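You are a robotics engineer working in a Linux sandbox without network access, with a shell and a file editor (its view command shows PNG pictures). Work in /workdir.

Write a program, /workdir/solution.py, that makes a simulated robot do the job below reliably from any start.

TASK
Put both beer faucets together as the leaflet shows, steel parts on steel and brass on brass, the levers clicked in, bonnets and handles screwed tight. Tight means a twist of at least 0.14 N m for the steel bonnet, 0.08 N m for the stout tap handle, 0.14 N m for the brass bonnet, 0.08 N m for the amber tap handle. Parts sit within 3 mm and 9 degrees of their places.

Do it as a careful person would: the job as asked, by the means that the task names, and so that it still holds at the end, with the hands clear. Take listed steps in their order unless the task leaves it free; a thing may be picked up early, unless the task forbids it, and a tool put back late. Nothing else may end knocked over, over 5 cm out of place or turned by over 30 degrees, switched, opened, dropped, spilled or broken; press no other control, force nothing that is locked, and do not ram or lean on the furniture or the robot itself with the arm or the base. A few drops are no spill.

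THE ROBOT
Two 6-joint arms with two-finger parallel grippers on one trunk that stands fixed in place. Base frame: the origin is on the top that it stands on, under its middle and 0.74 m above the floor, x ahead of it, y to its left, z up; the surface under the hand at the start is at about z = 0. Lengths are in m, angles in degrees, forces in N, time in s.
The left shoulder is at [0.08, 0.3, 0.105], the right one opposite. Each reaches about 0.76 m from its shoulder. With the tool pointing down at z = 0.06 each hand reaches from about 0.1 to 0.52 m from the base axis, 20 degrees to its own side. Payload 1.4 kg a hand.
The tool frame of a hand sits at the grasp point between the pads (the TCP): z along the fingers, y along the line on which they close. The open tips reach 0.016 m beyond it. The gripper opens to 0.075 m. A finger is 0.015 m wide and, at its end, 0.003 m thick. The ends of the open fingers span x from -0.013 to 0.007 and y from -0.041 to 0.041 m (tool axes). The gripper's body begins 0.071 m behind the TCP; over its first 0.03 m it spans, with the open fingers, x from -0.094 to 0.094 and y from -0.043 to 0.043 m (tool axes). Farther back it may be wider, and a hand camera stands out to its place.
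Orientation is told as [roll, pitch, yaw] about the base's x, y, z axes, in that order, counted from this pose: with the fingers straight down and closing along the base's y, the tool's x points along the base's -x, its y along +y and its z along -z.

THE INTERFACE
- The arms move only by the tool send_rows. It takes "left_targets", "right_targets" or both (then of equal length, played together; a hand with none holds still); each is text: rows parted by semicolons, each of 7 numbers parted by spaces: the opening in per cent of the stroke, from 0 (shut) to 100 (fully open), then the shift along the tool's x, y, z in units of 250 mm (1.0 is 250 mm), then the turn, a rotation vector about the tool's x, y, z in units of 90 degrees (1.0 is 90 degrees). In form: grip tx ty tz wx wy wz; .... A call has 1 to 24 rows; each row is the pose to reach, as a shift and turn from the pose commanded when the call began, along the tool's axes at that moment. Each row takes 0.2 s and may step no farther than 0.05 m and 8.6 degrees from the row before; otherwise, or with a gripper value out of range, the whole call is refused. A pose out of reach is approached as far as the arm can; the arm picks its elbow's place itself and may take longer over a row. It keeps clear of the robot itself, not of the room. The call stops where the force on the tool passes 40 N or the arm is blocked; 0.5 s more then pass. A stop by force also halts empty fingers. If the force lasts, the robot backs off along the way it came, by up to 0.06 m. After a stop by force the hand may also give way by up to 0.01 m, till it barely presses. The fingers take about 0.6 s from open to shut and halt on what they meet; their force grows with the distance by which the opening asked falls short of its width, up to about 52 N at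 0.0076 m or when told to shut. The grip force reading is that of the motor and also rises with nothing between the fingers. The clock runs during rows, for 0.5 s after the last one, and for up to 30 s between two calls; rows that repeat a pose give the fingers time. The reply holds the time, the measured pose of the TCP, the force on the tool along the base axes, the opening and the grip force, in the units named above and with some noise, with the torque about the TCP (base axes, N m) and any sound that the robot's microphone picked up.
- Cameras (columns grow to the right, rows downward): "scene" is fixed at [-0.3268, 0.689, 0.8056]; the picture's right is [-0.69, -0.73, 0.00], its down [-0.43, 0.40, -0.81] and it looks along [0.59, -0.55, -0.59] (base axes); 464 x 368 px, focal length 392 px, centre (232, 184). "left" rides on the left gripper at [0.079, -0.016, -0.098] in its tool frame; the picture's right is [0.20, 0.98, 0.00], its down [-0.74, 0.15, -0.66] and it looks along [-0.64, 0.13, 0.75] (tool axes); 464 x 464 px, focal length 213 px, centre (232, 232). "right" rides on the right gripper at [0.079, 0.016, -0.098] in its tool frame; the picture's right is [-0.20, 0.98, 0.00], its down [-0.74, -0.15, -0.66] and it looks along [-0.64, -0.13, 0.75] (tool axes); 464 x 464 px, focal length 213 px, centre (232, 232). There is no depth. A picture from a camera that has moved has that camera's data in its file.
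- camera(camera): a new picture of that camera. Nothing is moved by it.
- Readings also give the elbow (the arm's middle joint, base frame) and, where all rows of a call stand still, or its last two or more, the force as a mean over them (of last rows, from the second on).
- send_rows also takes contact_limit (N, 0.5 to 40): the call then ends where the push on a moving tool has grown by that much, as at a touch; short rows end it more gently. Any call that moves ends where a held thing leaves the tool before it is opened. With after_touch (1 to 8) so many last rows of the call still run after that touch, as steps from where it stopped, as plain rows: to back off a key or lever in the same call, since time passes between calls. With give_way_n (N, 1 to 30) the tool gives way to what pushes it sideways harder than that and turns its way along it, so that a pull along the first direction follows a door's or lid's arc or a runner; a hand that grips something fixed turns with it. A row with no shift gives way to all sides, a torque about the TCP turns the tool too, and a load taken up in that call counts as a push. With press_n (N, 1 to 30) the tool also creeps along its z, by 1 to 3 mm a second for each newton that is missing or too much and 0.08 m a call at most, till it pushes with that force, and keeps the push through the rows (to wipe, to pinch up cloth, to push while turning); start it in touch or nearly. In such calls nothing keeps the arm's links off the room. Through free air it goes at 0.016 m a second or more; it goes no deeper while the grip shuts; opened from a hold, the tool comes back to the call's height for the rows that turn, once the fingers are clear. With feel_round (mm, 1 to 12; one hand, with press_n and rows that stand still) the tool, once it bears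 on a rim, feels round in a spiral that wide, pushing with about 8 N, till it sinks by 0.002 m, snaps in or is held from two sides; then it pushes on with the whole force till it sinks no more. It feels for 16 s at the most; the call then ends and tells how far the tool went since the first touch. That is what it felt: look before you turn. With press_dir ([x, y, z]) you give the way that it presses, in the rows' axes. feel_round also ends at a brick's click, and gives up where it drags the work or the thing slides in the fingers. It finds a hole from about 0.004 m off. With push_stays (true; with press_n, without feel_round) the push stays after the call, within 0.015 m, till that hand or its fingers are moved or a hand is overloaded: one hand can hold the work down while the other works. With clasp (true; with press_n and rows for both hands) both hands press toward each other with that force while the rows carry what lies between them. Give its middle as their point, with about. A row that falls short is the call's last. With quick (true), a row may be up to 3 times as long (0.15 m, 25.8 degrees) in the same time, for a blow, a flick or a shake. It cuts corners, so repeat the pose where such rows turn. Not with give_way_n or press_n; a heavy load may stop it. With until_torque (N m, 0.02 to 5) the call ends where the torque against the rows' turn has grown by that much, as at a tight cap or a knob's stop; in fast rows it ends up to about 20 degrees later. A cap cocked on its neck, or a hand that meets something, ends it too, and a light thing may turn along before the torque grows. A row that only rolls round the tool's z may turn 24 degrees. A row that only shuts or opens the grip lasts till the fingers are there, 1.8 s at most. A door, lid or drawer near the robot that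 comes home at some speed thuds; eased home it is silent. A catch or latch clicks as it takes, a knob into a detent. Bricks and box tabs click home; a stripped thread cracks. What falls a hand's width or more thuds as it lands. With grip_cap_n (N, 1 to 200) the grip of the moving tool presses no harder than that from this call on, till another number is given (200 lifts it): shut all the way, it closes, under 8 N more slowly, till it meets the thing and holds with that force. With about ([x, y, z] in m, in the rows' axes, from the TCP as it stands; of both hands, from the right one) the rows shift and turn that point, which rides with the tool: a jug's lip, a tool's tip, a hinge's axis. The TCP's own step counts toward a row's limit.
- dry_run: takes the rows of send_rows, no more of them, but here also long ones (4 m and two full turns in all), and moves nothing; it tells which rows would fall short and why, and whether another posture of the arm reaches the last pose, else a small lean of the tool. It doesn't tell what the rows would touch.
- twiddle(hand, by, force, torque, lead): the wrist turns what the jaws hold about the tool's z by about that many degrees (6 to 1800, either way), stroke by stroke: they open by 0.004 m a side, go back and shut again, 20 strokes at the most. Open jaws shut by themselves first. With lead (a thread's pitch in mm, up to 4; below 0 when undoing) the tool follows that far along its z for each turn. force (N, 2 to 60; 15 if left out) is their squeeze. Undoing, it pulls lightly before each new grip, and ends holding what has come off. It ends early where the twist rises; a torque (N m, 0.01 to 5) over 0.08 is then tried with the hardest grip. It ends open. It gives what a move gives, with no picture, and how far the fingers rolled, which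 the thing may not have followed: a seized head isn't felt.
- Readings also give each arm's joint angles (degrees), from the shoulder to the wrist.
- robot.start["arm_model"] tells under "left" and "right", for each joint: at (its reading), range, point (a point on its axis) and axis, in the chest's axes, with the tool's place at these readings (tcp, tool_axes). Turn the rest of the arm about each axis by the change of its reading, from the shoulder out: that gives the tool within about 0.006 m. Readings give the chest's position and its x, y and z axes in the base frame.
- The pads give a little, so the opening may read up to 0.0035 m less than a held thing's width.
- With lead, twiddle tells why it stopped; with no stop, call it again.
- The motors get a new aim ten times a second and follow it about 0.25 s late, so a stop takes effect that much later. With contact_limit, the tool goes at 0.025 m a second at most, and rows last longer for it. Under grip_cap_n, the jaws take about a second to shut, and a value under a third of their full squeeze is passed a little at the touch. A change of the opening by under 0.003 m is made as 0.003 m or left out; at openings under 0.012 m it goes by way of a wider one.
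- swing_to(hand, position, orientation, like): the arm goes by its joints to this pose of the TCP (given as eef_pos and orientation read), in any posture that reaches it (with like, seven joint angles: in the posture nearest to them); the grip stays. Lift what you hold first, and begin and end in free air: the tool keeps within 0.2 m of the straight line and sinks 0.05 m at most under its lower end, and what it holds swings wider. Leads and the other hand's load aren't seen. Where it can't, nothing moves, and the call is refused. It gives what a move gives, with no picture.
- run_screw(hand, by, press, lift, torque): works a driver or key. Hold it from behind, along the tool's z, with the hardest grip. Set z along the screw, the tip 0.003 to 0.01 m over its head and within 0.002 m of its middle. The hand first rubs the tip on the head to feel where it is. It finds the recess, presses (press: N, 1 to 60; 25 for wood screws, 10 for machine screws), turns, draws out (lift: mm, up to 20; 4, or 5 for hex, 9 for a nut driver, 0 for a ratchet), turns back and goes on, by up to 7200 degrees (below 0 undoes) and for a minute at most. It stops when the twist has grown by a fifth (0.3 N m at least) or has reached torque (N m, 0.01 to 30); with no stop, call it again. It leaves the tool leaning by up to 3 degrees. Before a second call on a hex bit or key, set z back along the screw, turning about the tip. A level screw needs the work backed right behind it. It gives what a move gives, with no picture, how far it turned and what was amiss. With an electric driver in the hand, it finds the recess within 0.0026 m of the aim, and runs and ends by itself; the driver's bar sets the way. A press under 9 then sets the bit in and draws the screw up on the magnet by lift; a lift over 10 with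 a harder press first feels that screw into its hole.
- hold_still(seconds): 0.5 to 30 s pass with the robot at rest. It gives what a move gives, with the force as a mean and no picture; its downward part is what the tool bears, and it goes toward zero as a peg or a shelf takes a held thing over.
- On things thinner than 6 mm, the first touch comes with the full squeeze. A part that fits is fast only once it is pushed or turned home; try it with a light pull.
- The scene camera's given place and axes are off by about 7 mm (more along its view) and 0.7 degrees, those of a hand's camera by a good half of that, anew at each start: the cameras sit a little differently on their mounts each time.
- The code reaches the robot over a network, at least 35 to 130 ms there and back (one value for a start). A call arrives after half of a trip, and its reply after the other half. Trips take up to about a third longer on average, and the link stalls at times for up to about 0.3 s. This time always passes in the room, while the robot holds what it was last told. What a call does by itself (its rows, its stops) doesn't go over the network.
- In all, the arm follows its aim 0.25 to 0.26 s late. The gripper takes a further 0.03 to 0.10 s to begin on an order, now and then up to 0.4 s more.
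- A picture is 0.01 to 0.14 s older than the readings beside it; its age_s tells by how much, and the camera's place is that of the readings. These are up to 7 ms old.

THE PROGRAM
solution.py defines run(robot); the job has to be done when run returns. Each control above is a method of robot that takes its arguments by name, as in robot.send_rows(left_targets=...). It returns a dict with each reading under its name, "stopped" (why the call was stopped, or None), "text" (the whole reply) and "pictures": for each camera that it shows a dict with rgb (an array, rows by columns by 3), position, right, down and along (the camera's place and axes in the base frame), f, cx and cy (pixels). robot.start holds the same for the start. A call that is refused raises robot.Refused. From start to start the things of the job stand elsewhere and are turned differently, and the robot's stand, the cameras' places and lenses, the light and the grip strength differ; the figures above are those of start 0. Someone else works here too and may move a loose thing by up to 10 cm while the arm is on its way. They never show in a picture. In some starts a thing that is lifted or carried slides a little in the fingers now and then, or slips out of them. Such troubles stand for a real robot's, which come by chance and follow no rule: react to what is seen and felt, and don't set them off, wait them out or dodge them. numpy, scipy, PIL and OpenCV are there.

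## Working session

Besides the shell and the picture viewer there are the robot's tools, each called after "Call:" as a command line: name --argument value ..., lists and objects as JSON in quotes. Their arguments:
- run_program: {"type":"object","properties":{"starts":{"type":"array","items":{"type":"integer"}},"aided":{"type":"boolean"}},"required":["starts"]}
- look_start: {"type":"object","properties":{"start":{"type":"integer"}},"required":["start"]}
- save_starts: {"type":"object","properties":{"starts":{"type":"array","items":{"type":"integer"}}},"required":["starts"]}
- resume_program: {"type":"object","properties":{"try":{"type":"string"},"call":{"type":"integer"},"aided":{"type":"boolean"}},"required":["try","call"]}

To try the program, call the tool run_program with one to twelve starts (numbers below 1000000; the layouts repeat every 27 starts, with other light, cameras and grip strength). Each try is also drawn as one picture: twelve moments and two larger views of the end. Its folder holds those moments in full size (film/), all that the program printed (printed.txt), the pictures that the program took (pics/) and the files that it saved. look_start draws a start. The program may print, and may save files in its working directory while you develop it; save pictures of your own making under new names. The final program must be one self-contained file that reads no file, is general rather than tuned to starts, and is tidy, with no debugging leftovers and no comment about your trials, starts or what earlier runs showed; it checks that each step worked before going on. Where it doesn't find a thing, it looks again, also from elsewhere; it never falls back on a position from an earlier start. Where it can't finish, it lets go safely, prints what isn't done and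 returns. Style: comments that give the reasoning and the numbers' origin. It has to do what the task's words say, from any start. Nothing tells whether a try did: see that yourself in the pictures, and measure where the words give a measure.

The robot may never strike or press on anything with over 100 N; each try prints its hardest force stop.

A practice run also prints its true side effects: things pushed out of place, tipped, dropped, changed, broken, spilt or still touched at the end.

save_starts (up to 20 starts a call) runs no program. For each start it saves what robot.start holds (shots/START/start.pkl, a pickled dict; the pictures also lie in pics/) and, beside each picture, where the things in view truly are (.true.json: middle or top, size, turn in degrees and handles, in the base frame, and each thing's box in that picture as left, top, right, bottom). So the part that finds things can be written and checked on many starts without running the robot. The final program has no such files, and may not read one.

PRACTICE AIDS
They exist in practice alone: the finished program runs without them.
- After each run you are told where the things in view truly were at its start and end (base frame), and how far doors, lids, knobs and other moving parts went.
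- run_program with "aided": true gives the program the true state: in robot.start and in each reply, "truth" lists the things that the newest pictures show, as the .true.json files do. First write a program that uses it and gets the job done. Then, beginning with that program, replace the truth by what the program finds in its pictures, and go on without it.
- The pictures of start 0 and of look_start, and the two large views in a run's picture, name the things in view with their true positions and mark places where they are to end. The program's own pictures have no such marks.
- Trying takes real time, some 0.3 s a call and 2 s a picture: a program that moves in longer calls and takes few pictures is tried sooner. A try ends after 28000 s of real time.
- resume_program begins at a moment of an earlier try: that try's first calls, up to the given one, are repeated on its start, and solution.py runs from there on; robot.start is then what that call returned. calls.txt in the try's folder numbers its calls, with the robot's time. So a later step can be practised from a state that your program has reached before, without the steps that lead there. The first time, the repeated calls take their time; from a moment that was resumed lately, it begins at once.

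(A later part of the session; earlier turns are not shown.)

```bash
cd /workdir; cat src/a_kin.py src/e_calib.py
```

```text
import contextlib
import copy
import itertools
import re

import cv2
import numpy as np
from scipy.optimize import least_squares
from scipy.spatial.transform import Rotation

MM, DEG = 1e-3, np.pi / 180
UP = np.array([0.0, 0.0, 1.0])


# ======================================================================================
# Geometry
# ======================================================================================

def unit(v):
    return v / np.linalg.norm(v, axis=-1, keepdims=True)


def turn(axis, angle):
    """Rotation matrices about the x (0), y (1) or z (2) axis; angle may be an array."""
    cos, sin = np.cos(angle), np.sin(angle)
    i, j = (axis + 1) % 3, (axis + 2) % 3
    m = np.zeros(np.shape(angle) + (3, 3))
    m[..., axis, axis] = 1
    m[..., i, i] = m[..., j, j] = cos
    m[..., j, i], m[..., i, j] = sin, -sin
    return m


def from_rotvec(v):
    return Rotation.from_rotvec(v).as_matrix()


def to_rotvec(m):
    return Rotation.from_matrix(m).as_rotvec()


def heading(angle):
    """Level unit vectors at these angles from the base's x."""
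    return np.stack([np.cos(angle), np.sin(angle), np.zeros(np.shape(angle))], -1)


def azimuth(v):
    return np.arctan2(v[..., 1], v[..., 0])


def wrap(angle):
    return (angle + np.pi) % (2 * np.pi) - np.pi


def level_distance(a, b):
    return np.linalg.norm((np.asarray(a) - b)[..., :2], axis=-1)


FINGERS_DOWN = np.diag([-1.0, 1.0, -1.0])


def tool_axes(facing, lean, bank=0.0):
    """Tool axes with the fingers leaning from straight down toward the azimuth `facing`.

    The hand camera trails behind; the jaws close along a level line unless banked.
    """
    return turn(2, facing) @ turn(0, bank) @ turn(1, -np.asarray(lean)) @ FINGERS_DOWN


# ======================================================================================
# Arm kinematics. Lengths and ranges are those of robot.start["arm_model"]; `side` is +1
# for the left arm and -1 for its mirror image, the right one.
# ======================================================================================

UPPER_ARM, FOREARM, ELBOW_BEND, WRIST = 0.264, 0.2522, 13.76 * DEG, 0.074
TCP_FROM_WRIST = np.array([0.044, 0.0, 0.1662])
JOINT_MIN = np.array([-148, -88, 2, -88, 2, -118]) * DEG
JOINT_MAX = np.array([173, 118, 175, 88, 178, 118]) * DEG


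def arm_foot(side):
    return np.array([0.06, 0.3 * side, 0.105])


def chain(side, q):
    """Joint places (shoulder, elbow, wrist pitch, wrist yaw), TCP and tool axes for q."""
    yaw = turn(2, -side * q[..., 0])
    shoulder = arm_foot(side) + 0.02 * yaw[..., 0]
    elbow = shoulder + UPPER_ARM * (yaw @ turn(1, q[..., 1]))[..., 2]
    pitch = elbow + FOREARM * (yaw @ turn(1, q[..., 1] + q[..., 2] - ELBOW_BEND))[..., 2]
    link = yaw @ turn(1, q[..., 1] + q[..., 2] + q[..., 3])
    wrist = pitch + WRIST * link[..., 2]
    axes = link @ turn(0, -side * (q[..., 4] - np.pi / 2)) @ turn(2, -side * q[..., 5])
    return (shoulder, elbow, pitch, wrist), wrist + axes @ TCP_FROM_WRIST, axes


def forward(side, q):
    return chain(side, np.asarray(q))[1:]


def inverse(side, tcp, axes):
    """Joint angles for tool poses (elbow up); NaN where the arm is too short."""
    wrist = tcp - axes @ TCP_FROM_WRIST - arm_foot(side)
    yaw = azimuth(wrist)
    local = turn(2, -yaw) @ axes
    sway = np.arcsin(np.clip(-local[..., 1, 2], -1, 1))
    pitch = np.arctan2(local[..., 0, 2], local[..., 2, 2]) % (2 * np.pi)
    rest = turn(0, -sway) @ turn(1, -pitch) @ local
    roll = np.arctan2(rest[..., 1, 0], rest[..., 0, 0])
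    out = np.hypot(wrist[..., 0], wrist[..., 1]) - 0.02 - WRIST * np.sin(pitch)
    up = wrist[..., 2] - WRIST * np.cos(pitch)
    cos = (out**2 + up**2 - UPPER_ARM**2 - FOREARM**2) / (2 * UPPER_ARM * FOREARM)
    bend = np.arccos(np.where(abs(cos) <= 1, cos, np.nan))
    shoulder = np.arctan2(out, up) - np.arctan2(FOREARM * np.sin(bend),
                                                UPPER_ARM + FOREARM * np.cos(bend))
    elbow = bend + ELBOW_BEND
    return np.stack([-side * yaw, shoulder, elbow, pitch - shoulder - elbow,
                     np.pi / 2 - side * sway, -side * roll], -1)


def joint_room(q):
    """How far the nearest joint is from its end; negative where q can't be reached."""
    return np.nan_to_num(np.minimum(q - JOINT_MIN, JOINT_MAX - q).min(-1), nan=-1.0)


# The links give under their own weight beyond the motors' encoders. Link masses (kg) are
# rough; the give per N m of each joint is scaled to them by camera measurement.
LINK_MASS = (1.4, 1.0, 0.45, 0.9)
JOINT_GIVE = np.array([0.0, 0.045, 0.11, 0.48, 1.0, 0.0]) * DEG


def sag(side, q):
    """Angles by which gravity turns the links beyond their motors."""
    joints, _, axes = chain(side, q)
    yaw = turn(2, -side * q[..., 0])
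    sway_axis = -side * (yaw @ turn(1, q[..., 1] + q[..., 2] + q[..., 3]))[..., 0]
    masses = [(a + b) / 2 for a, b in zip(joints, joints[1:])] + [joints[3] + 0.06 * axes[..., 2]]
    torque = np.zeros(q.shape)
    for j, axis in enumerate([yaw[..., 1]] * 3 + [sway_axis]):
        moment = sum(kg * (at - joints[j]) for kg, at in zip(LINK_MASS[j:], masses[j:]))
        torque[..., j + 1] = 9.81 * (moment[..., 0] * axis[..., 1] - moment[..., 1] * axis[..., 0])
    return JOINT_GIVE * torque


def camera_mount(side, error=np.zeros(6)):
    """A hand camera's place and axes (right, down, along) in the tool frame.

    `error` is its shift and turn from the nominal mount that the interface states.
    """
    along = unit(np.array([-0.643, 0.1332 * side, 0.7541]))
    right = unit(np.array([along[1], -along[0], 0.0]))
    axes = np.stack([right, np.cross(along, right), along], 1)
    return np.array([0.0786, -0.0163 * side, -0.098]) + error[:3], from_rotvec(error[3:]) @ axes


# ======================================================================================
# Self-calibration. The readings are off by degrees, the fits allow half a millimetre. So
# each hand camera measures its own mount on the fingers, and its arm's errors on the stand.
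# ======================================================================================

STAND_GUESS = np.array([0.27, 0.0, 0.0])  # x, y, yaw: midway between the arms
STAND_SPREAD = np.array([0.1, 0.1, 20 * DEG])


def stand_frame(stand):
    return np.array([stand[0], stand[1], 0.0]), turn(2, stand[2])


def nudged(pose, twist, pivot):
    """A pose turned about the pivot by twist[3:] and shifted by twist[:3]."""
    turned = from_rotvec(twist[3:])
    return pivot + turned @ (pose[0] - pivot) + twist[:3], turned @ pose[1]


def twist_between(a, b, pivot):
    turned = b[1] @ a[1].T
    return np.r_[b[0] - pivot - turned @ (a[0] - pivot), to_rotvec(turned)]


def fit_mount(side, views, start=None):
    """The camera's mount error, from the open fingers' outlines in these pictures."""
    edges = finger_edges(STROKE)
    views = [copy.copy(view) for view in views]
    for view in views:
        view.blocked = np.zeros_like(view.blocked)
    if start is None:
        steps = np.arange(-13, 13.1, 1.3) * MM
        shifts = np.stack(np.meshgrid(steps, steps, steps), -1).reshape(-1, 1, 3)
        merit = 0
        for view in views:
            normals = edges.in_picture(view, camera_mount(side))[1]
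            pixels = view.pixels(edges.points - shifts, camera_mount(side))
            grey = view.rgb.mean(-1)
            step = sample(grey, pixels + 2 * normals) - sample(grey, pixels - 2 * normals)
            merit = merit + np.clip(step, -25, 25).sum(1)
        start = np.r_[shifts[merit.argmax(), 0], 0, 0, 0]

    def model(x):
        return [(view, camera_mount(side, x), edges,
                 lambda y, view=view: view.pixels(edges.points, camera_mount(side, y)))
                for view in views]

    return fit_edges(model, ERROR_SPREAD[MOUNT], [3, 2, 1.5], start)


def find_labels(view):
    """The stand's pose that puts its two white labels on bright patches framed by dark."""
    inner = np.array([(x, y, 0) for x in (-7, 7) for y in (-24, -8, 8, 24)]) * MM
    outer = np.array([(x, y, 0) for x in (-19, 19) for y in (-24, -8, 8, 24)]
                     + [(0, -43, 0), (0, 43, 0)]) * MM
    xs, ys = np.arange(-0.1, 0.1, 3 * MM), np.arange(-0.13, 0.13, 4 * MM)
    places = np.stack(np.meshgrid(xs, ys, [0]), -1).reshape(-1, 1, 3) + STAND_GUESS * [1, 1, 0]
    grey = blurred(view.rgb.mean(-1), 1)
    best = (-np.inf, None)
    for yaw in np.arange(-24, 25, 3) * DEG:
        merit = np.inf
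        for side in (-1, 1):
            bright, dark = (sample(grey, view.pixels(
                places + (points + LABEL_MIDDLE * [1, side, 1]) @ turn(2, yaw).T))
                for points in (inner, outer))
            merit = np.minimum(merit, bright.mean(1) - dark.mean(1) - dark.std(1) - bright.std(1))
        best = max(best, (merit.max(), (*places[merit.argmax(), 0, :2], yaw)))
    return np.array(best[1])


class Calibration:
    PIVOT = np.array([0.0, 0.0, 0.1])

    def __init__(self, arms):
        self.arms = arms
        self.stand = STAND_GUESS.copy()
        self.sightings = []
        self.mounts = {}

    def in_stand(self, pose, stand):
        place, axes = stand_frame(stand)
        return (pose[0] - place) @ axes, axes.T @ pose[1]

    def joint_twists(self, view, errors):
        """How the camera moves in the stand's frame with each joint, as 6 columns."""
        poses = [self.in_stand(true_camera(view.side, view.motors + step, errors), self.stand)
                 for step in 1e-5 * np.eye(7, 6, -1)]
        return np.stack([twist_between(poses[0], pose, self.PIVOT) for pose in poses[1:]], 1) / 1e-5

    def sight(self, view, rough=False, reaches=(7, 5, 3, 2, 1.5)):
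        """Fits the camera's pose to the stand's edges and keeps it if it fits well."""
        guess = self.in_stand((view.place, view.axes), find_labels(view) if rough else self.stand)

        def model(x):
            pose = nudged(guess, x, self.PIVOT)
            edges = stand_edges(pose[0])
            return [(view, pose, edges,
                     lambda y: view.pixels(edges.points, nudged(guess, y, self.PIVOT)))]

        spread = [8 * MM] * 3 + [3 * DEG] * 3 if rough else [4 * MM] * 3 + [1 * DEG] * 3
        fit = fit_edges(model, spread, (14, 10, 10) + reaches if rough else reaches)
        good = fit.share > 0.6 and fit.count > 60
        if good:
            self.sightings.append((view, nudged(guess, fit.x, self.PIVOT), fit.information))
        return good

    def solve(self):
        """Finds the stand's pose and both arms' errors from all that was seen so far."""
        sides = (1, -1)
        weights = []
        for view, _, information in self.sightings:
            noise = self.joint_twists(view, self.arms[view.side].errors) * JOINT_NOISE
            variance = np.linalg.inv(information + np.eye(6)) + noise @ noise.T
            weights.append(np.linalg.cholesky(np.linalg.inv(variance)).T)
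        spread = np.r_[STAND_SPREAD, ERROR_SPREAD, ERROR_SPREAD]
        prior = np.r_[STAND_GUESS, np.zeros(2 * len(ERROR_SPREAD))]

        def misfits(scaled):
            x = prior + scaled * spread
            errors = dict(zip(sides, x[3:].reshape(2, -1)))
            out = [scaled]
            for side in sides:
                mine = [k for k, seen in enumerate(self.sightings) if seen[0].side == side]
                if side in self.mounts:
                    mount, weight = self.mounts[side]
                    out.append(weight @ (errors[side][MOUNT] - mount))
                if mine:
                    views = [self.sightings[k][0] for k in mine]
                    cameras = true_camera(side, np.array([view.motors for view in views]),
                                          errors[side], np.array([view.trail for view in views]))
                    for k, camera in zip(mine, zip(*cameras)):
                        out.append(weights[k] @ twist_between(
                            self.sightings[k][1], self.in_stand(camera, x[:3]), self.PIVOT))
            return np.concatenate(out)

        now = np.r_[self.stand, self.arms[1].errors, self.arms[-1].errors]
        found = least_squares(misfits, (now - prior) / spread, loss="soft_l1", f_scale=2,
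                              max_nfev=12)
        x = prior + found.x * spread
        self.stand = x[:3]
        for side, errors in zip(sides, x[3:].reshape(2, -1)):
            self.arms[side].errors = errors
        return found

    def measure_mount(self, arm, views):
        known = self.mounts.get(arm.side)
        fit = fit_mount(arm.side, views, known and known[0])
        if fit.share < 0.5:
            return False
        # All pictures show the same outline, so more of them don't beat the model's own error.
        variance = np.linalg.inv(fit.information + np.diag(ERROR_SPREAD[MOUNT]**-2))
        variance += np.diag([0.1 * MM] * 3 + [0] * 3)**2
        self.mounts[arm.side] = fit.x, np.linalg.cholesky(np.linalg.inv(variance)).T
        if known is None:
            arm.errors[MOUNT] = fit.x
        return True
```

```bash
cd /workdir; cat src/b_edges.py src/g_scene.py
```

```text
# ======================================================================================
# Pictures and edge fitting
# ======================================================================================

class View:
    """A picture, with the place and axes (right, down, along) of its camera."""

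    def __init__(self, picture):
        self.rgb = np.asarray(picture["rgb"], np.float32)
        self.f = picture["f"]
        # cx and cy count from the picture's corner, array indices from a pixel's middle.
        self.centre = np.array([picture["cx"], picture["cy"]]) - 0.5
        self.place = np.array(picture["position"], float)
        told = np.stack([picture["right"], picture["down"], picture["along"]], 1)
        self.axes = Rotation.from_matrix(told).as_matrix()
        self.blocked = np.zeros(self.rgb.shape[:2], np.uint8)

    def showing(self, image):
        """The same view with another picture in it."""
        other = copy.copy(self)
        other.rgb = image
        return other

    def pixels(self, points, pose=None):
        place, axes = pose or (self.place, self.axes)
        local = (points - place) @ axes
        return self.centre + self.f * local[..., :2] / np.maximum(local[..., 2:], 1e-4)

    def rays(self, pixels):
        flat = (np.asarray(pixels, float) - self.centre) / self.f
        return unit(np.concatenate([flat, np.ones(flat.shape[:-1] + (1,))], -1) @ self.axes.T)

    def on_level(self, pixels, z):
        rays = self.rays(pixels)
        return self.place + rays * (z - self.place[2]) / np.minimum(rays[..., 2:], -1e-3)

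    def silhouette(self, bodies):
        """A mask of the pixels covered by convex bodies, each given by its corners."""
        mask = np.zeros(self.rgb.shape[:2], np.uint8)
        for points in bodies:
            depth = (points - self.place) @ self.axes[:, 2] - 0.01
            front, back = depth > 0, depth <= 0
            if front.any():
                share = (depth[front, None] / (depth[front, None] - depth[back]))[..., None]
                cut = points[front, None] + share * (points[back] - points[front, None])
                pixels = self.pixels(np.r_[points[front], cut.reshape(-1, 3)])
                cv2.fillConvexPoly(mask, cv2.convexHull((4 * pixels).astype(np.int32)), 1, shift=2)
        return mask

    def shows(self, pixels, border=3):
        """Whether these pixels lie in the picture and off the camera's own gripper."""
        size = np.array(self.rgb.shape[1::-1])
        inside = ((pixels >= border) & (pixels <= size - 1 - border)).all(-1)
        index = np.clip(np.nan_to_num(pixels), 0, size - 1).round().astype(int)
        return inside & (self.blocked[index[..., 1], index[..., 0]] == 0)


def blurred(image, width):
    return cv2.GaussianBlur(image, (0, 0), width)


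def disc(radius):
    return cv2.getStructuringElement(cv2.MORPH_ELLIPSE, (2 * radius + 1,) * 2)


def sample(image, pixels):
    """Interpolated values of an image at an array of pixels."""
    flat = np.clip(pixels.reshape(-1, 2), -9, 9999).astype(np.float32)
    width = 4096  # cv2.remap takes only maps with sides under 32767
    grid = np.resize(flat, (len(flat) // width + 1, np.clip(len(flat), 1, width), 2))
    values = cv2.remap(image, grid, None, cv2.INTER_LINEAR, borderMode=cv2.BORDER_REPLICATE)
    return values.reshape((-1,) + image.shape[2:])[:len(flat)].reshape(
        pixels.shape[:-1] + image.shape[2:])


GLARE = 0.34  # px by which blur shifts an edge to its darker side, as the pictures' gamma has it


def find_edges(image, pixels, normals, reach, polarity):
    """Offset (px) and height of the best colour step along each normal within `reach`.

    Polarity +1 asks for a step to brighter along the normal, -1 to darker, 0 for either.
    """
    steps = np.arange(-reach - 1.25, reach + 1.3, 0.5)
    tangents = normals[:, ::-1] * [1, -1]
    line = pixels[:, None] + steps[:, None] * normals[:, None]
    profile = sum(sample(image, line + k * tangents[:, None]) for k in (-1, 0, 1)) / 3
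    rise = np.atleast_3d(profile[:, 3:] - profile[:, :-3])
    offsets = (steps[3:] + steps[:-3]) / 2
    height = np.linalg.norm(rise, axis=-1)
    height *= polarity[:, None] * rise.sum(-1) >= 0
    peak = (height[:, 1:-1] >= height[:, :-2]) & (height[:, 1:-1] >= height[:, 2:])
    # A step of 60 levels is a sure edge: beyond that only nearness counts.
    merit = peak * np.tanh(height[:, 1:-1] / 60) * np.exp(-(offsets[1:-1] / reach)**2)
    best = merit.argmax(1)
    rows = np.arange(len(pixels))
    low, top, high = (height[rows, best + k] for k in range(3))
    between = np.clip(0.5 * (low - high) / np.minimum(low - 2 * top + high, -1e-6), -0.5, 0.5)
    offset = offsets[best + 1] + 0.5 * between
    if image.ndim == 3:
        offset += GLARE * rise[rows, best + 1].sum(-1) / np.maximum(np.sqrt(3) * top, 1e-6)
    return offset, top * peak[rows, best]


class Edges:
    """Points on a model's edges, with the edges' directions and the way out of the body."""

    def __init__(self, points, tangents, outward, polarity=0):
        self.points = np.asarray(points, float)
        self.tangents = np.broadcast_to(tangents, self.points.shape)
        self.outward = np.broadcast_to(outward, self.points.shape)
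        self.polarity = np.broadcast_to(polarity, len(self.points))

    def __getitem__(self, keep):
        return Edges(self.points[keep], self.tangents[keep], self.outward[keep],
                     self.polarity[keep])

    @staticmethod
    def join(parts):
        return Edges(*(np.concatenate([getattr(part, name) for part in parts])
                       for name in ("points", "tangents", "outward", "polarity")))

    @staticmethod
    def line(a, b, outward, polarity=0, spacing=4 * MM):
        a, b = np.asarray(a, float), np.asarray(b, float)
        count = max(1, round(np.linalg.norm(b - a) / spacing))
        share = (np.arange(count)[:, None] + 0.5) / count
        return Edges(a + share * (b - a), unit(b - a), outward, polarity)

    def moved(self, place, axes):
        return Edges(self.points @ axes.T + place, self.tangents @ axes.T,
                     self.outward @ axes.T, self.polarity)

    def in_picture(self, view, pose=None):
        """Pixels of the points, and the edges' outward normals in the picture."""
        pixels = view.pixels(self.points, pose)
        along = unit(view.pixels(self.points + 1e-4 * self.tangents, pose) - pixels + 1e-12)
        normals = along[:, ::-1] * [1, -1]
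        out = view.pixels(self.points + 1e-4 * self.outward, pose) - pixels
        return pixels, normals * np.where((normals * out).sum(1) < 0, -1, 1)[:, None]


class Fit:
    """Result of fit_edges: parameters, what the pictures tell of them, and how well it fits."""

    def __init__(self, x, information, share, count):
        self.x, self.information, self.share, self.count = x, information, share, count


EDGE_NOISE = 0.6  # px; twice the scatter of single points, as neighbours err alike
EDGE_FLOOR = 14.0  # colour levels; steps below that drown in the cameras' grain


def fit_edges(model, spread, reaches, start=None):
    """Fits parameters so that a model's edges lie on those in one or more pictures.

    model(x) gives a list of (view, camera pose or None, Edges, function of x that gives the
    pixels of those same edge points). Parameters have zero mean and the given spread.
    """
    spread = np.asarray(spread, float)
    x = np.zeros(len(spread)) if start is None else np.array(start, float)
    information, share, count = np.zeros((len(x), len(x))), 0.0, 0
    for reach in reaches:
        slopes, gaps, heights = [], [], []
        for view, pose, edges, pixels_at in model(x):
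            pixels, normals = edges.in_picture(view, pose)
            seen = view.shows(pixels)
            if seen.sum() < 3:
                continue
            pixels, normals = pixels[seen], normals[seen]
            gap, height = find_edges(view.rgb, pixels, normals, reach, edges.polarity[seen])
            height *= view.shows(pixels + gap[:, None] * normals)
            slopes.append(np.stack([((pixels_at(x + 1e-6 * e)[seen] - pixels) * normals).sum(1)
                                    for e in np.eye(len(x))], 1) / 1e-6)
            gaps.append(gap)
            heights.append(height)
        if not gaps:
            break
        slope, gap, height = np.concatenate(slopes), np.concatenate(gaps), np.concatenate(heights)
        trust = np.clip(height / EDGE_FLOOR - 0.5, 0, 1) / EDGE_NOISE**2
        step = np.zeros(len(x))
        for scale in np.geomspace(reach, max(0.7, reach / 5), 5):
            weight = trust / (1 + ((gap - slope @ step) / scale)**2)**2
            information = slope.T @ (slope * weight[:, None])
            step = np.linalg.solve(information + np.diag(spread**-2),
                                   slope.T @ (weight * gap) - x * spread**-2)
        x = x + step
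        good = (abs(gap - slope @ step) < 0.8) & (height > EDGE_FLOOR)
        share, count = good.mean(), good.sum()
    return Fit(x, information, share, count)


# ======================================================================================
# The scene: looking at the table, and keeping track of what lies where
# ======================================================================================

BALL = unit(np.array([way for way in np.ndindex(3, 3, 3) if way != (1, 1, 1)]) - 1.0)
# Everything within the arms' working reach, up to the cards.
TABLE_SPOTS = np.stack(np.meshgrid(np.arange(-0.01, 0.535, 0.015), np.arange(-0.465, 0.47, 0.015),
                                   [0.005]), -1).reshape(-1, 3)
TABLE_EDGE = Solid.box((-0.2, -0.7, 0), (-0.035, 0.7, 0.03))
FOUND = 0.27  # contrast along an outline: parts show 0.35 to 0.9, chance fits stay under 0.2


class Scene:
    def __init__(self, robot):
        self.robot = robot
        self.arms = {side: Arm(robot, side) for side in (1, -1)}
        self.room = Room(self.arms)
        self.calibration = Calibration(self.arms)
        self.parts = make_parts()
        self.mats = {1: None, -1: None}
        self.cards, self.boards = [], []
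        # Until they are seen, the stand and the cards get all the room that they might take.
        self.room.solids["stand"] = [Solid.box((0.13, -0.21, 0), (0.42, 0.21, 0.135))]
        self.room.solids["cards"] = [Solid.box((0.45, -0.7, 0), (0.8, 0.7, 0.3))]

    def put(self, part, foot, axis=UP):
        """Records where a part is; a foot of None says that this isn't known."""
        part.foot, part.axis = foot, axis
        self.room.solids[part.name] = [] if foot is None else part.solids()

    def loose_parts(self):
        return [part for part in self.parts if part.faucet is None and part.foot is not None]

    def snapshot(self, arm):
        view = arm.look()
        view.postures = {side: (other.motors.copy(), other.width) for side, other in self.arms.items()}
        return view

    def prepare(self, view):
        """Masks what hides the table in a view, and sorts its colours."""
        self.arms[view.side].repose(view)
        fixed = self.room.solids["robot"] + self.room.solids["stand"]
        bodies = [hull for solid in fixed for hull in [solid.hull(1.5 * MM)]
                  if hull[:, 2].max() > LITTER]
        bodies += [card_solid(card).hull(3 * MM) for card in self.cards]
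        for side, (motors, width) in view.postures.items():
            places, radii = self.room.balls(self.arms[side], motors, width, NO_LOAD)
            keep = np.arange(len(radii)) < 8 if side == view.side else radii > 3 * MM
            bodies += list(places[keep, None] + 1.1 * radii[keep, None, None] * BALL)
        view.blocked |= view.silhouette(bodies)
        self.mats[view.side] = paint(view, self.mats[view.side])
        plate, tray, *rest = self.room.solids["stand"]
        repaint(view, [plate] + self.boards[::3], [tray] + self.robot_feet(),
                rest + self.boards[1::3] + self.boards[2::3])
        return view

    def look(self, arm):
        return self.prepare(self.snapshot(arm))

    def calibrate(self):
        """Has each hand camera view the stand from a dozen unlike postures. Gives the views."""
        room, calibration, views = self.room, self.calibration, []
        for arm in self.arms.values():
            calibration.measure_mount(arm, [arm.posed(self.robot.start["pictures"][arm.name])])
            arm.follow([arm.motors_for(np.array([0.33, 0.3 * arm.side, 0.15]), tool_axes(0, 10 * DEG))])
        for arm in self.arms.values():
            own, good = [], 0
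            for _ in range(24):
                if good == 0:
                    postures, eyes = room.viewpoints(arm, np.array([0.3, 0, 0.1]), (0.28, 0.33),
                                                     (25 * DEG, 55 * DEG), margin=0.03)
                    merit = -abs(postures - arm.motors).max(1) - 5 * (eyes[:, 2] < 0.28)
                else:
                    middle = stand_frame(calibration.stand)[0] + 0.07 * UP
                    postures, eyes = room.viewpoints(arm, middle, (0.17, 0.30), (10 * DEG, 60 * DEG))
                    merit = -0.25 * abs(postures - arm.motors).max(1)
                if own:
                    # The first steps are small, so that the model so far still finds the edges.
                    used = np.array([view.motors for view in own])
                    novelty = np.linalg.norm(postures[:, None] - used, axis=-1).min(1)
                    merit += np.minimum(novelty, 0.5 if good < 3 else np.inf) * (1 if good else 3)
                if not room.visit(arm, postures, merit):
                    continue
                own.append(self.snapshot(arm))
                reaches = (10, 7, 5, 3, 2, 1.5) if good < 4 else (4, 3, 2, 1.5)
                if calibration.sight(own[-1], good == 0, reaches):
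                    good += 1
                    if good in (3, 12):
                        calibration.measure_mount(arm, own)
                    calibration.solve()
                    room.solids["stand"] = [solid.moved(*stand_frame(calibration.stand))
                                            for solid in stand_solids()]
                if good == 12:
                    break
            if good < 7:
                raise Trouble(f"the {arm.name} camera can't make out the faucet stand")
            views += own
            room.park(arm)
        return [self.prepare(view) for view in views]

    def survey(self, spots, views=()):
        """Adds views till each spot was seen from two sides, as far as the arms can manage."""
        room, views = self.room, list(views)
        others = [name for name in room.solids if name not in ("robot", "stand")]
        spots = spots[room.distance(spots, others) > 12 * MM]
        tries = np.zeros(len(spots))

        def ways_from(view):
            way = view.place - spots
            distance = np.linalg.norm(way, axis=1)
            good = (view.shows(view.pixels(spots), 8) & (distance < 0.36)
                    & (way[:, 2] > 0.55 * distance) & (way @ view.axes[:, 2] < -0.02))
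            return np.where(good[:, None], unit(way), np.nan)

        ways = [np.full(spots.shape, np.nan)] + [ways_from(view) for view in views]
        for arm in self.arms.values():
            for _ in range(25):
                count = np.isfinite(ways).all(-1).sum(0)
                mean = np.nansum(ways, 0) / np.maximum(count, 1)[:, None]
                spread = np.sqrt(np.nansum((ways - mean)**2, (0, 2)))
                need = 0.5 * (count == 0) + 0.5 * ramp(spread, 0.35, 0)
                need *= (need > 0.15) & (tries < 2) & (spots[:, 1] * arm.side > -0.03)
                if not need.any():
                    break
                needy = np.flatnonzero(need)
                nearness = np.exp(-(level_distance(spots[needy, None], spots[needy]) / 0.09)**2)
                k = needy[(nearness @ need[needy]).argmax()]
                tries[level_distance(spots, spots[k]) < 0.025] += 1
                room.park(self.arms[-arm.side])
                if self.view_from_afar(arm, spots[k], [way[k] for way in ways], others):
                    views.append(self.look(arm))
                    ways.append(ways_from(views[-1]))
        return views

    def view_from_afar(self, arm, spot, earlier_ways, ignore):
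        postures, eyes = self.room.viewpoints(arm, spot, (0.2, 0.3), (0, 45 * DEG), 8000)
        clear = self.room.in_sight(arm, postures, eyes, spot, ignore)
        postures, ways = postures[clear], unit(eyes[clear] - spot)
        novelty = np.linalg.norm(ways[:, None] - np.nan_to_num(earlier_ways, nan=9), axis=-1).min(1)
        return self.room.visit(arm, postures, np.minimum(novelty, 0.6) - 0.3 * np.arccos(ways[:, 2])
                               - 0.1 * abs(postures - arm.motors).max(1))

    def take_stock(self, views):
        """Finds the cards, the boards and all parts that aren't on a faucet."""
        map_ = Map(views)
        place, axes = find_robot(map_)
        log("robot", place / MM, azimuth(axes[:, 0]) / DEG)
        self.room.solids["robot"] = [solid.moved(place, axes) for solid in robot_solids()]
        self.cards = self.cards or find_cards(map_)
        if self.cards:
            self.room.solids["cards"] = [card_solid(card) for card in self.cards]
        self.boards = sum(find_boards(map_, self.room.solids["stand"] + self.robot_feet() + self.cards), [])
        self.room.solids["boards"] = self.boards
        for part in self.loose_parts():
            self.put(part, None)
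        self.find_missing(Map([self.prepare(view) for view in views]))

    def robot_feet(self):
        return [solid for solid in self.room.solids["robot"] if solid.hull()[:, 2].min() < 0.01]

    def support(self, point):
        """The height of the mat, or of the low fixture that lies at this point."""
        column = point * [1, 1, 0] + np.arange(0, LITTER, 0.5 * MM)[:, None] * UP
        inside = self.room.distance(column, [part.name for part in self.parts]) < 0.1 * MM
        return column[inside, 2].max(initial=0)

    def find_missing(self, map_):
        dark = self.robot_feet() + self.room.solids["stand"]
        for part in self.parts:
            if part.foot is None and part.faucet is None:
                known = self.cards + [TABLE_EDGE] + [solid for other in self.loose_parts()
                                                     for solid in other.solids()]
                alike = dark if PAINTS.index("black") in part.paints else []
                contrast, foot, axis = find_part(map_, part, known, alike, self.support)
                log("find", part.name, f"{contrast:.2f}", None if foot is None else foot / MM, axis)
                if contrast > FOUND:
                    self.put(part, foot, axis)

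    def look_round(self, middle):
        """Finds anew what lies round a place, after a part wasn't there or one was in the way."""
        # A part may have been moved by 0.1 m, and reaches up to 0.05 m from its middle.
        map_ = Map(self.survey(TABLE_SPOTS[level_distance(TABLE_SPOTS, middle) < 0.15]))
        for part in self.loose_parts():
            views = map_.best_views(part.middle(), 4)
            if level_distance(part.middle(), middle) < 0.11 and views and not self.refit(part, views[::-1]):
                self.put(part, None)
        self.find_missing(map_)

    def close_views(self, arm, part):
        """Two near pictures of a part from directions well apart."""
        middle, views = part.middle(), []
        nearest = 0.09 + part.is_rod * part.shape.length / 3
        for extra in (0.05, 0.05, 0.15, 0.15):
            postures, eyes = self.room.viewpoints(arm, middle, (nearest, nearest + extra),
                                                  (15 * DEG, 50 * DEG), 20000, 12 * MM)
            clear = self.room.in_sight(arm, postures, eyes, middle + 4 * MM * UP, [part.name])
            postures, eyes = postures[clear], eyes[clear]
            merit = -np.linalg.norm(eyes - middle, axis=1) - 0.02 * abs(postures - arm.motors).max(1)
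            for view in views:
                merit += 0.1 * np.linalg.norm(unit(eyes - middle) - unit(view.place - middle), axis=1)
            if self.room.visit(arm, postures, merit):
                views.append(self.look(arm))
            if len(views) == 2:
                break
        return views

    def refit(self, part, views, reaches=(12, 8, 5, 3, 2, 1.5), ground=None, either_way=False):
        """Refines a part's pose; tells whether the last view, and most others, still show it.

        `ground` is the height at which the table was felt.
        """
        guesses, sink = [(part.foot, part.axis)], 2 * MM
        if not part.is_rod:
            # From views close together the height is unsure, but a ring stands on the ground.
            ground, sink = (self.support(part.middle()), 1.2 * MM) if ground is None else (ground, 0.1 * MM)
            guesses = [(part.foot + (ground - part.lowest()) * UP, part.axis)]
        elif either_way:
            guesses.append((part.foot + part.shape.length * part.axis, -part.axis))
        spread = [5 * MM, 5 * MM, sink], 5 * DEG * part.is_rod
        # The arm's model errs by about 1 mm between postures; the last view's is the one to work in.
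        slack = np.r_[[1 * MM] * (len(views) - 1), 0.4 * MM]
        foot, axis, contrasts = max((part.fit(views, *guess, *spread, reaches, slack=slack)
                                     for guess in guesses), key=lambda fit: np.nansum(fit[2]))
        seen = contrasts[np.isfinite(contrasts)]
        log("refit", part.name, (foot - part.foot) / MM, contrasts)
        if not len(seen) or np.median(seen) < FOUND or seen[-1] < 0.6 * FOUND:
            return False
        self.put(part, foot, axis)
        return True
```

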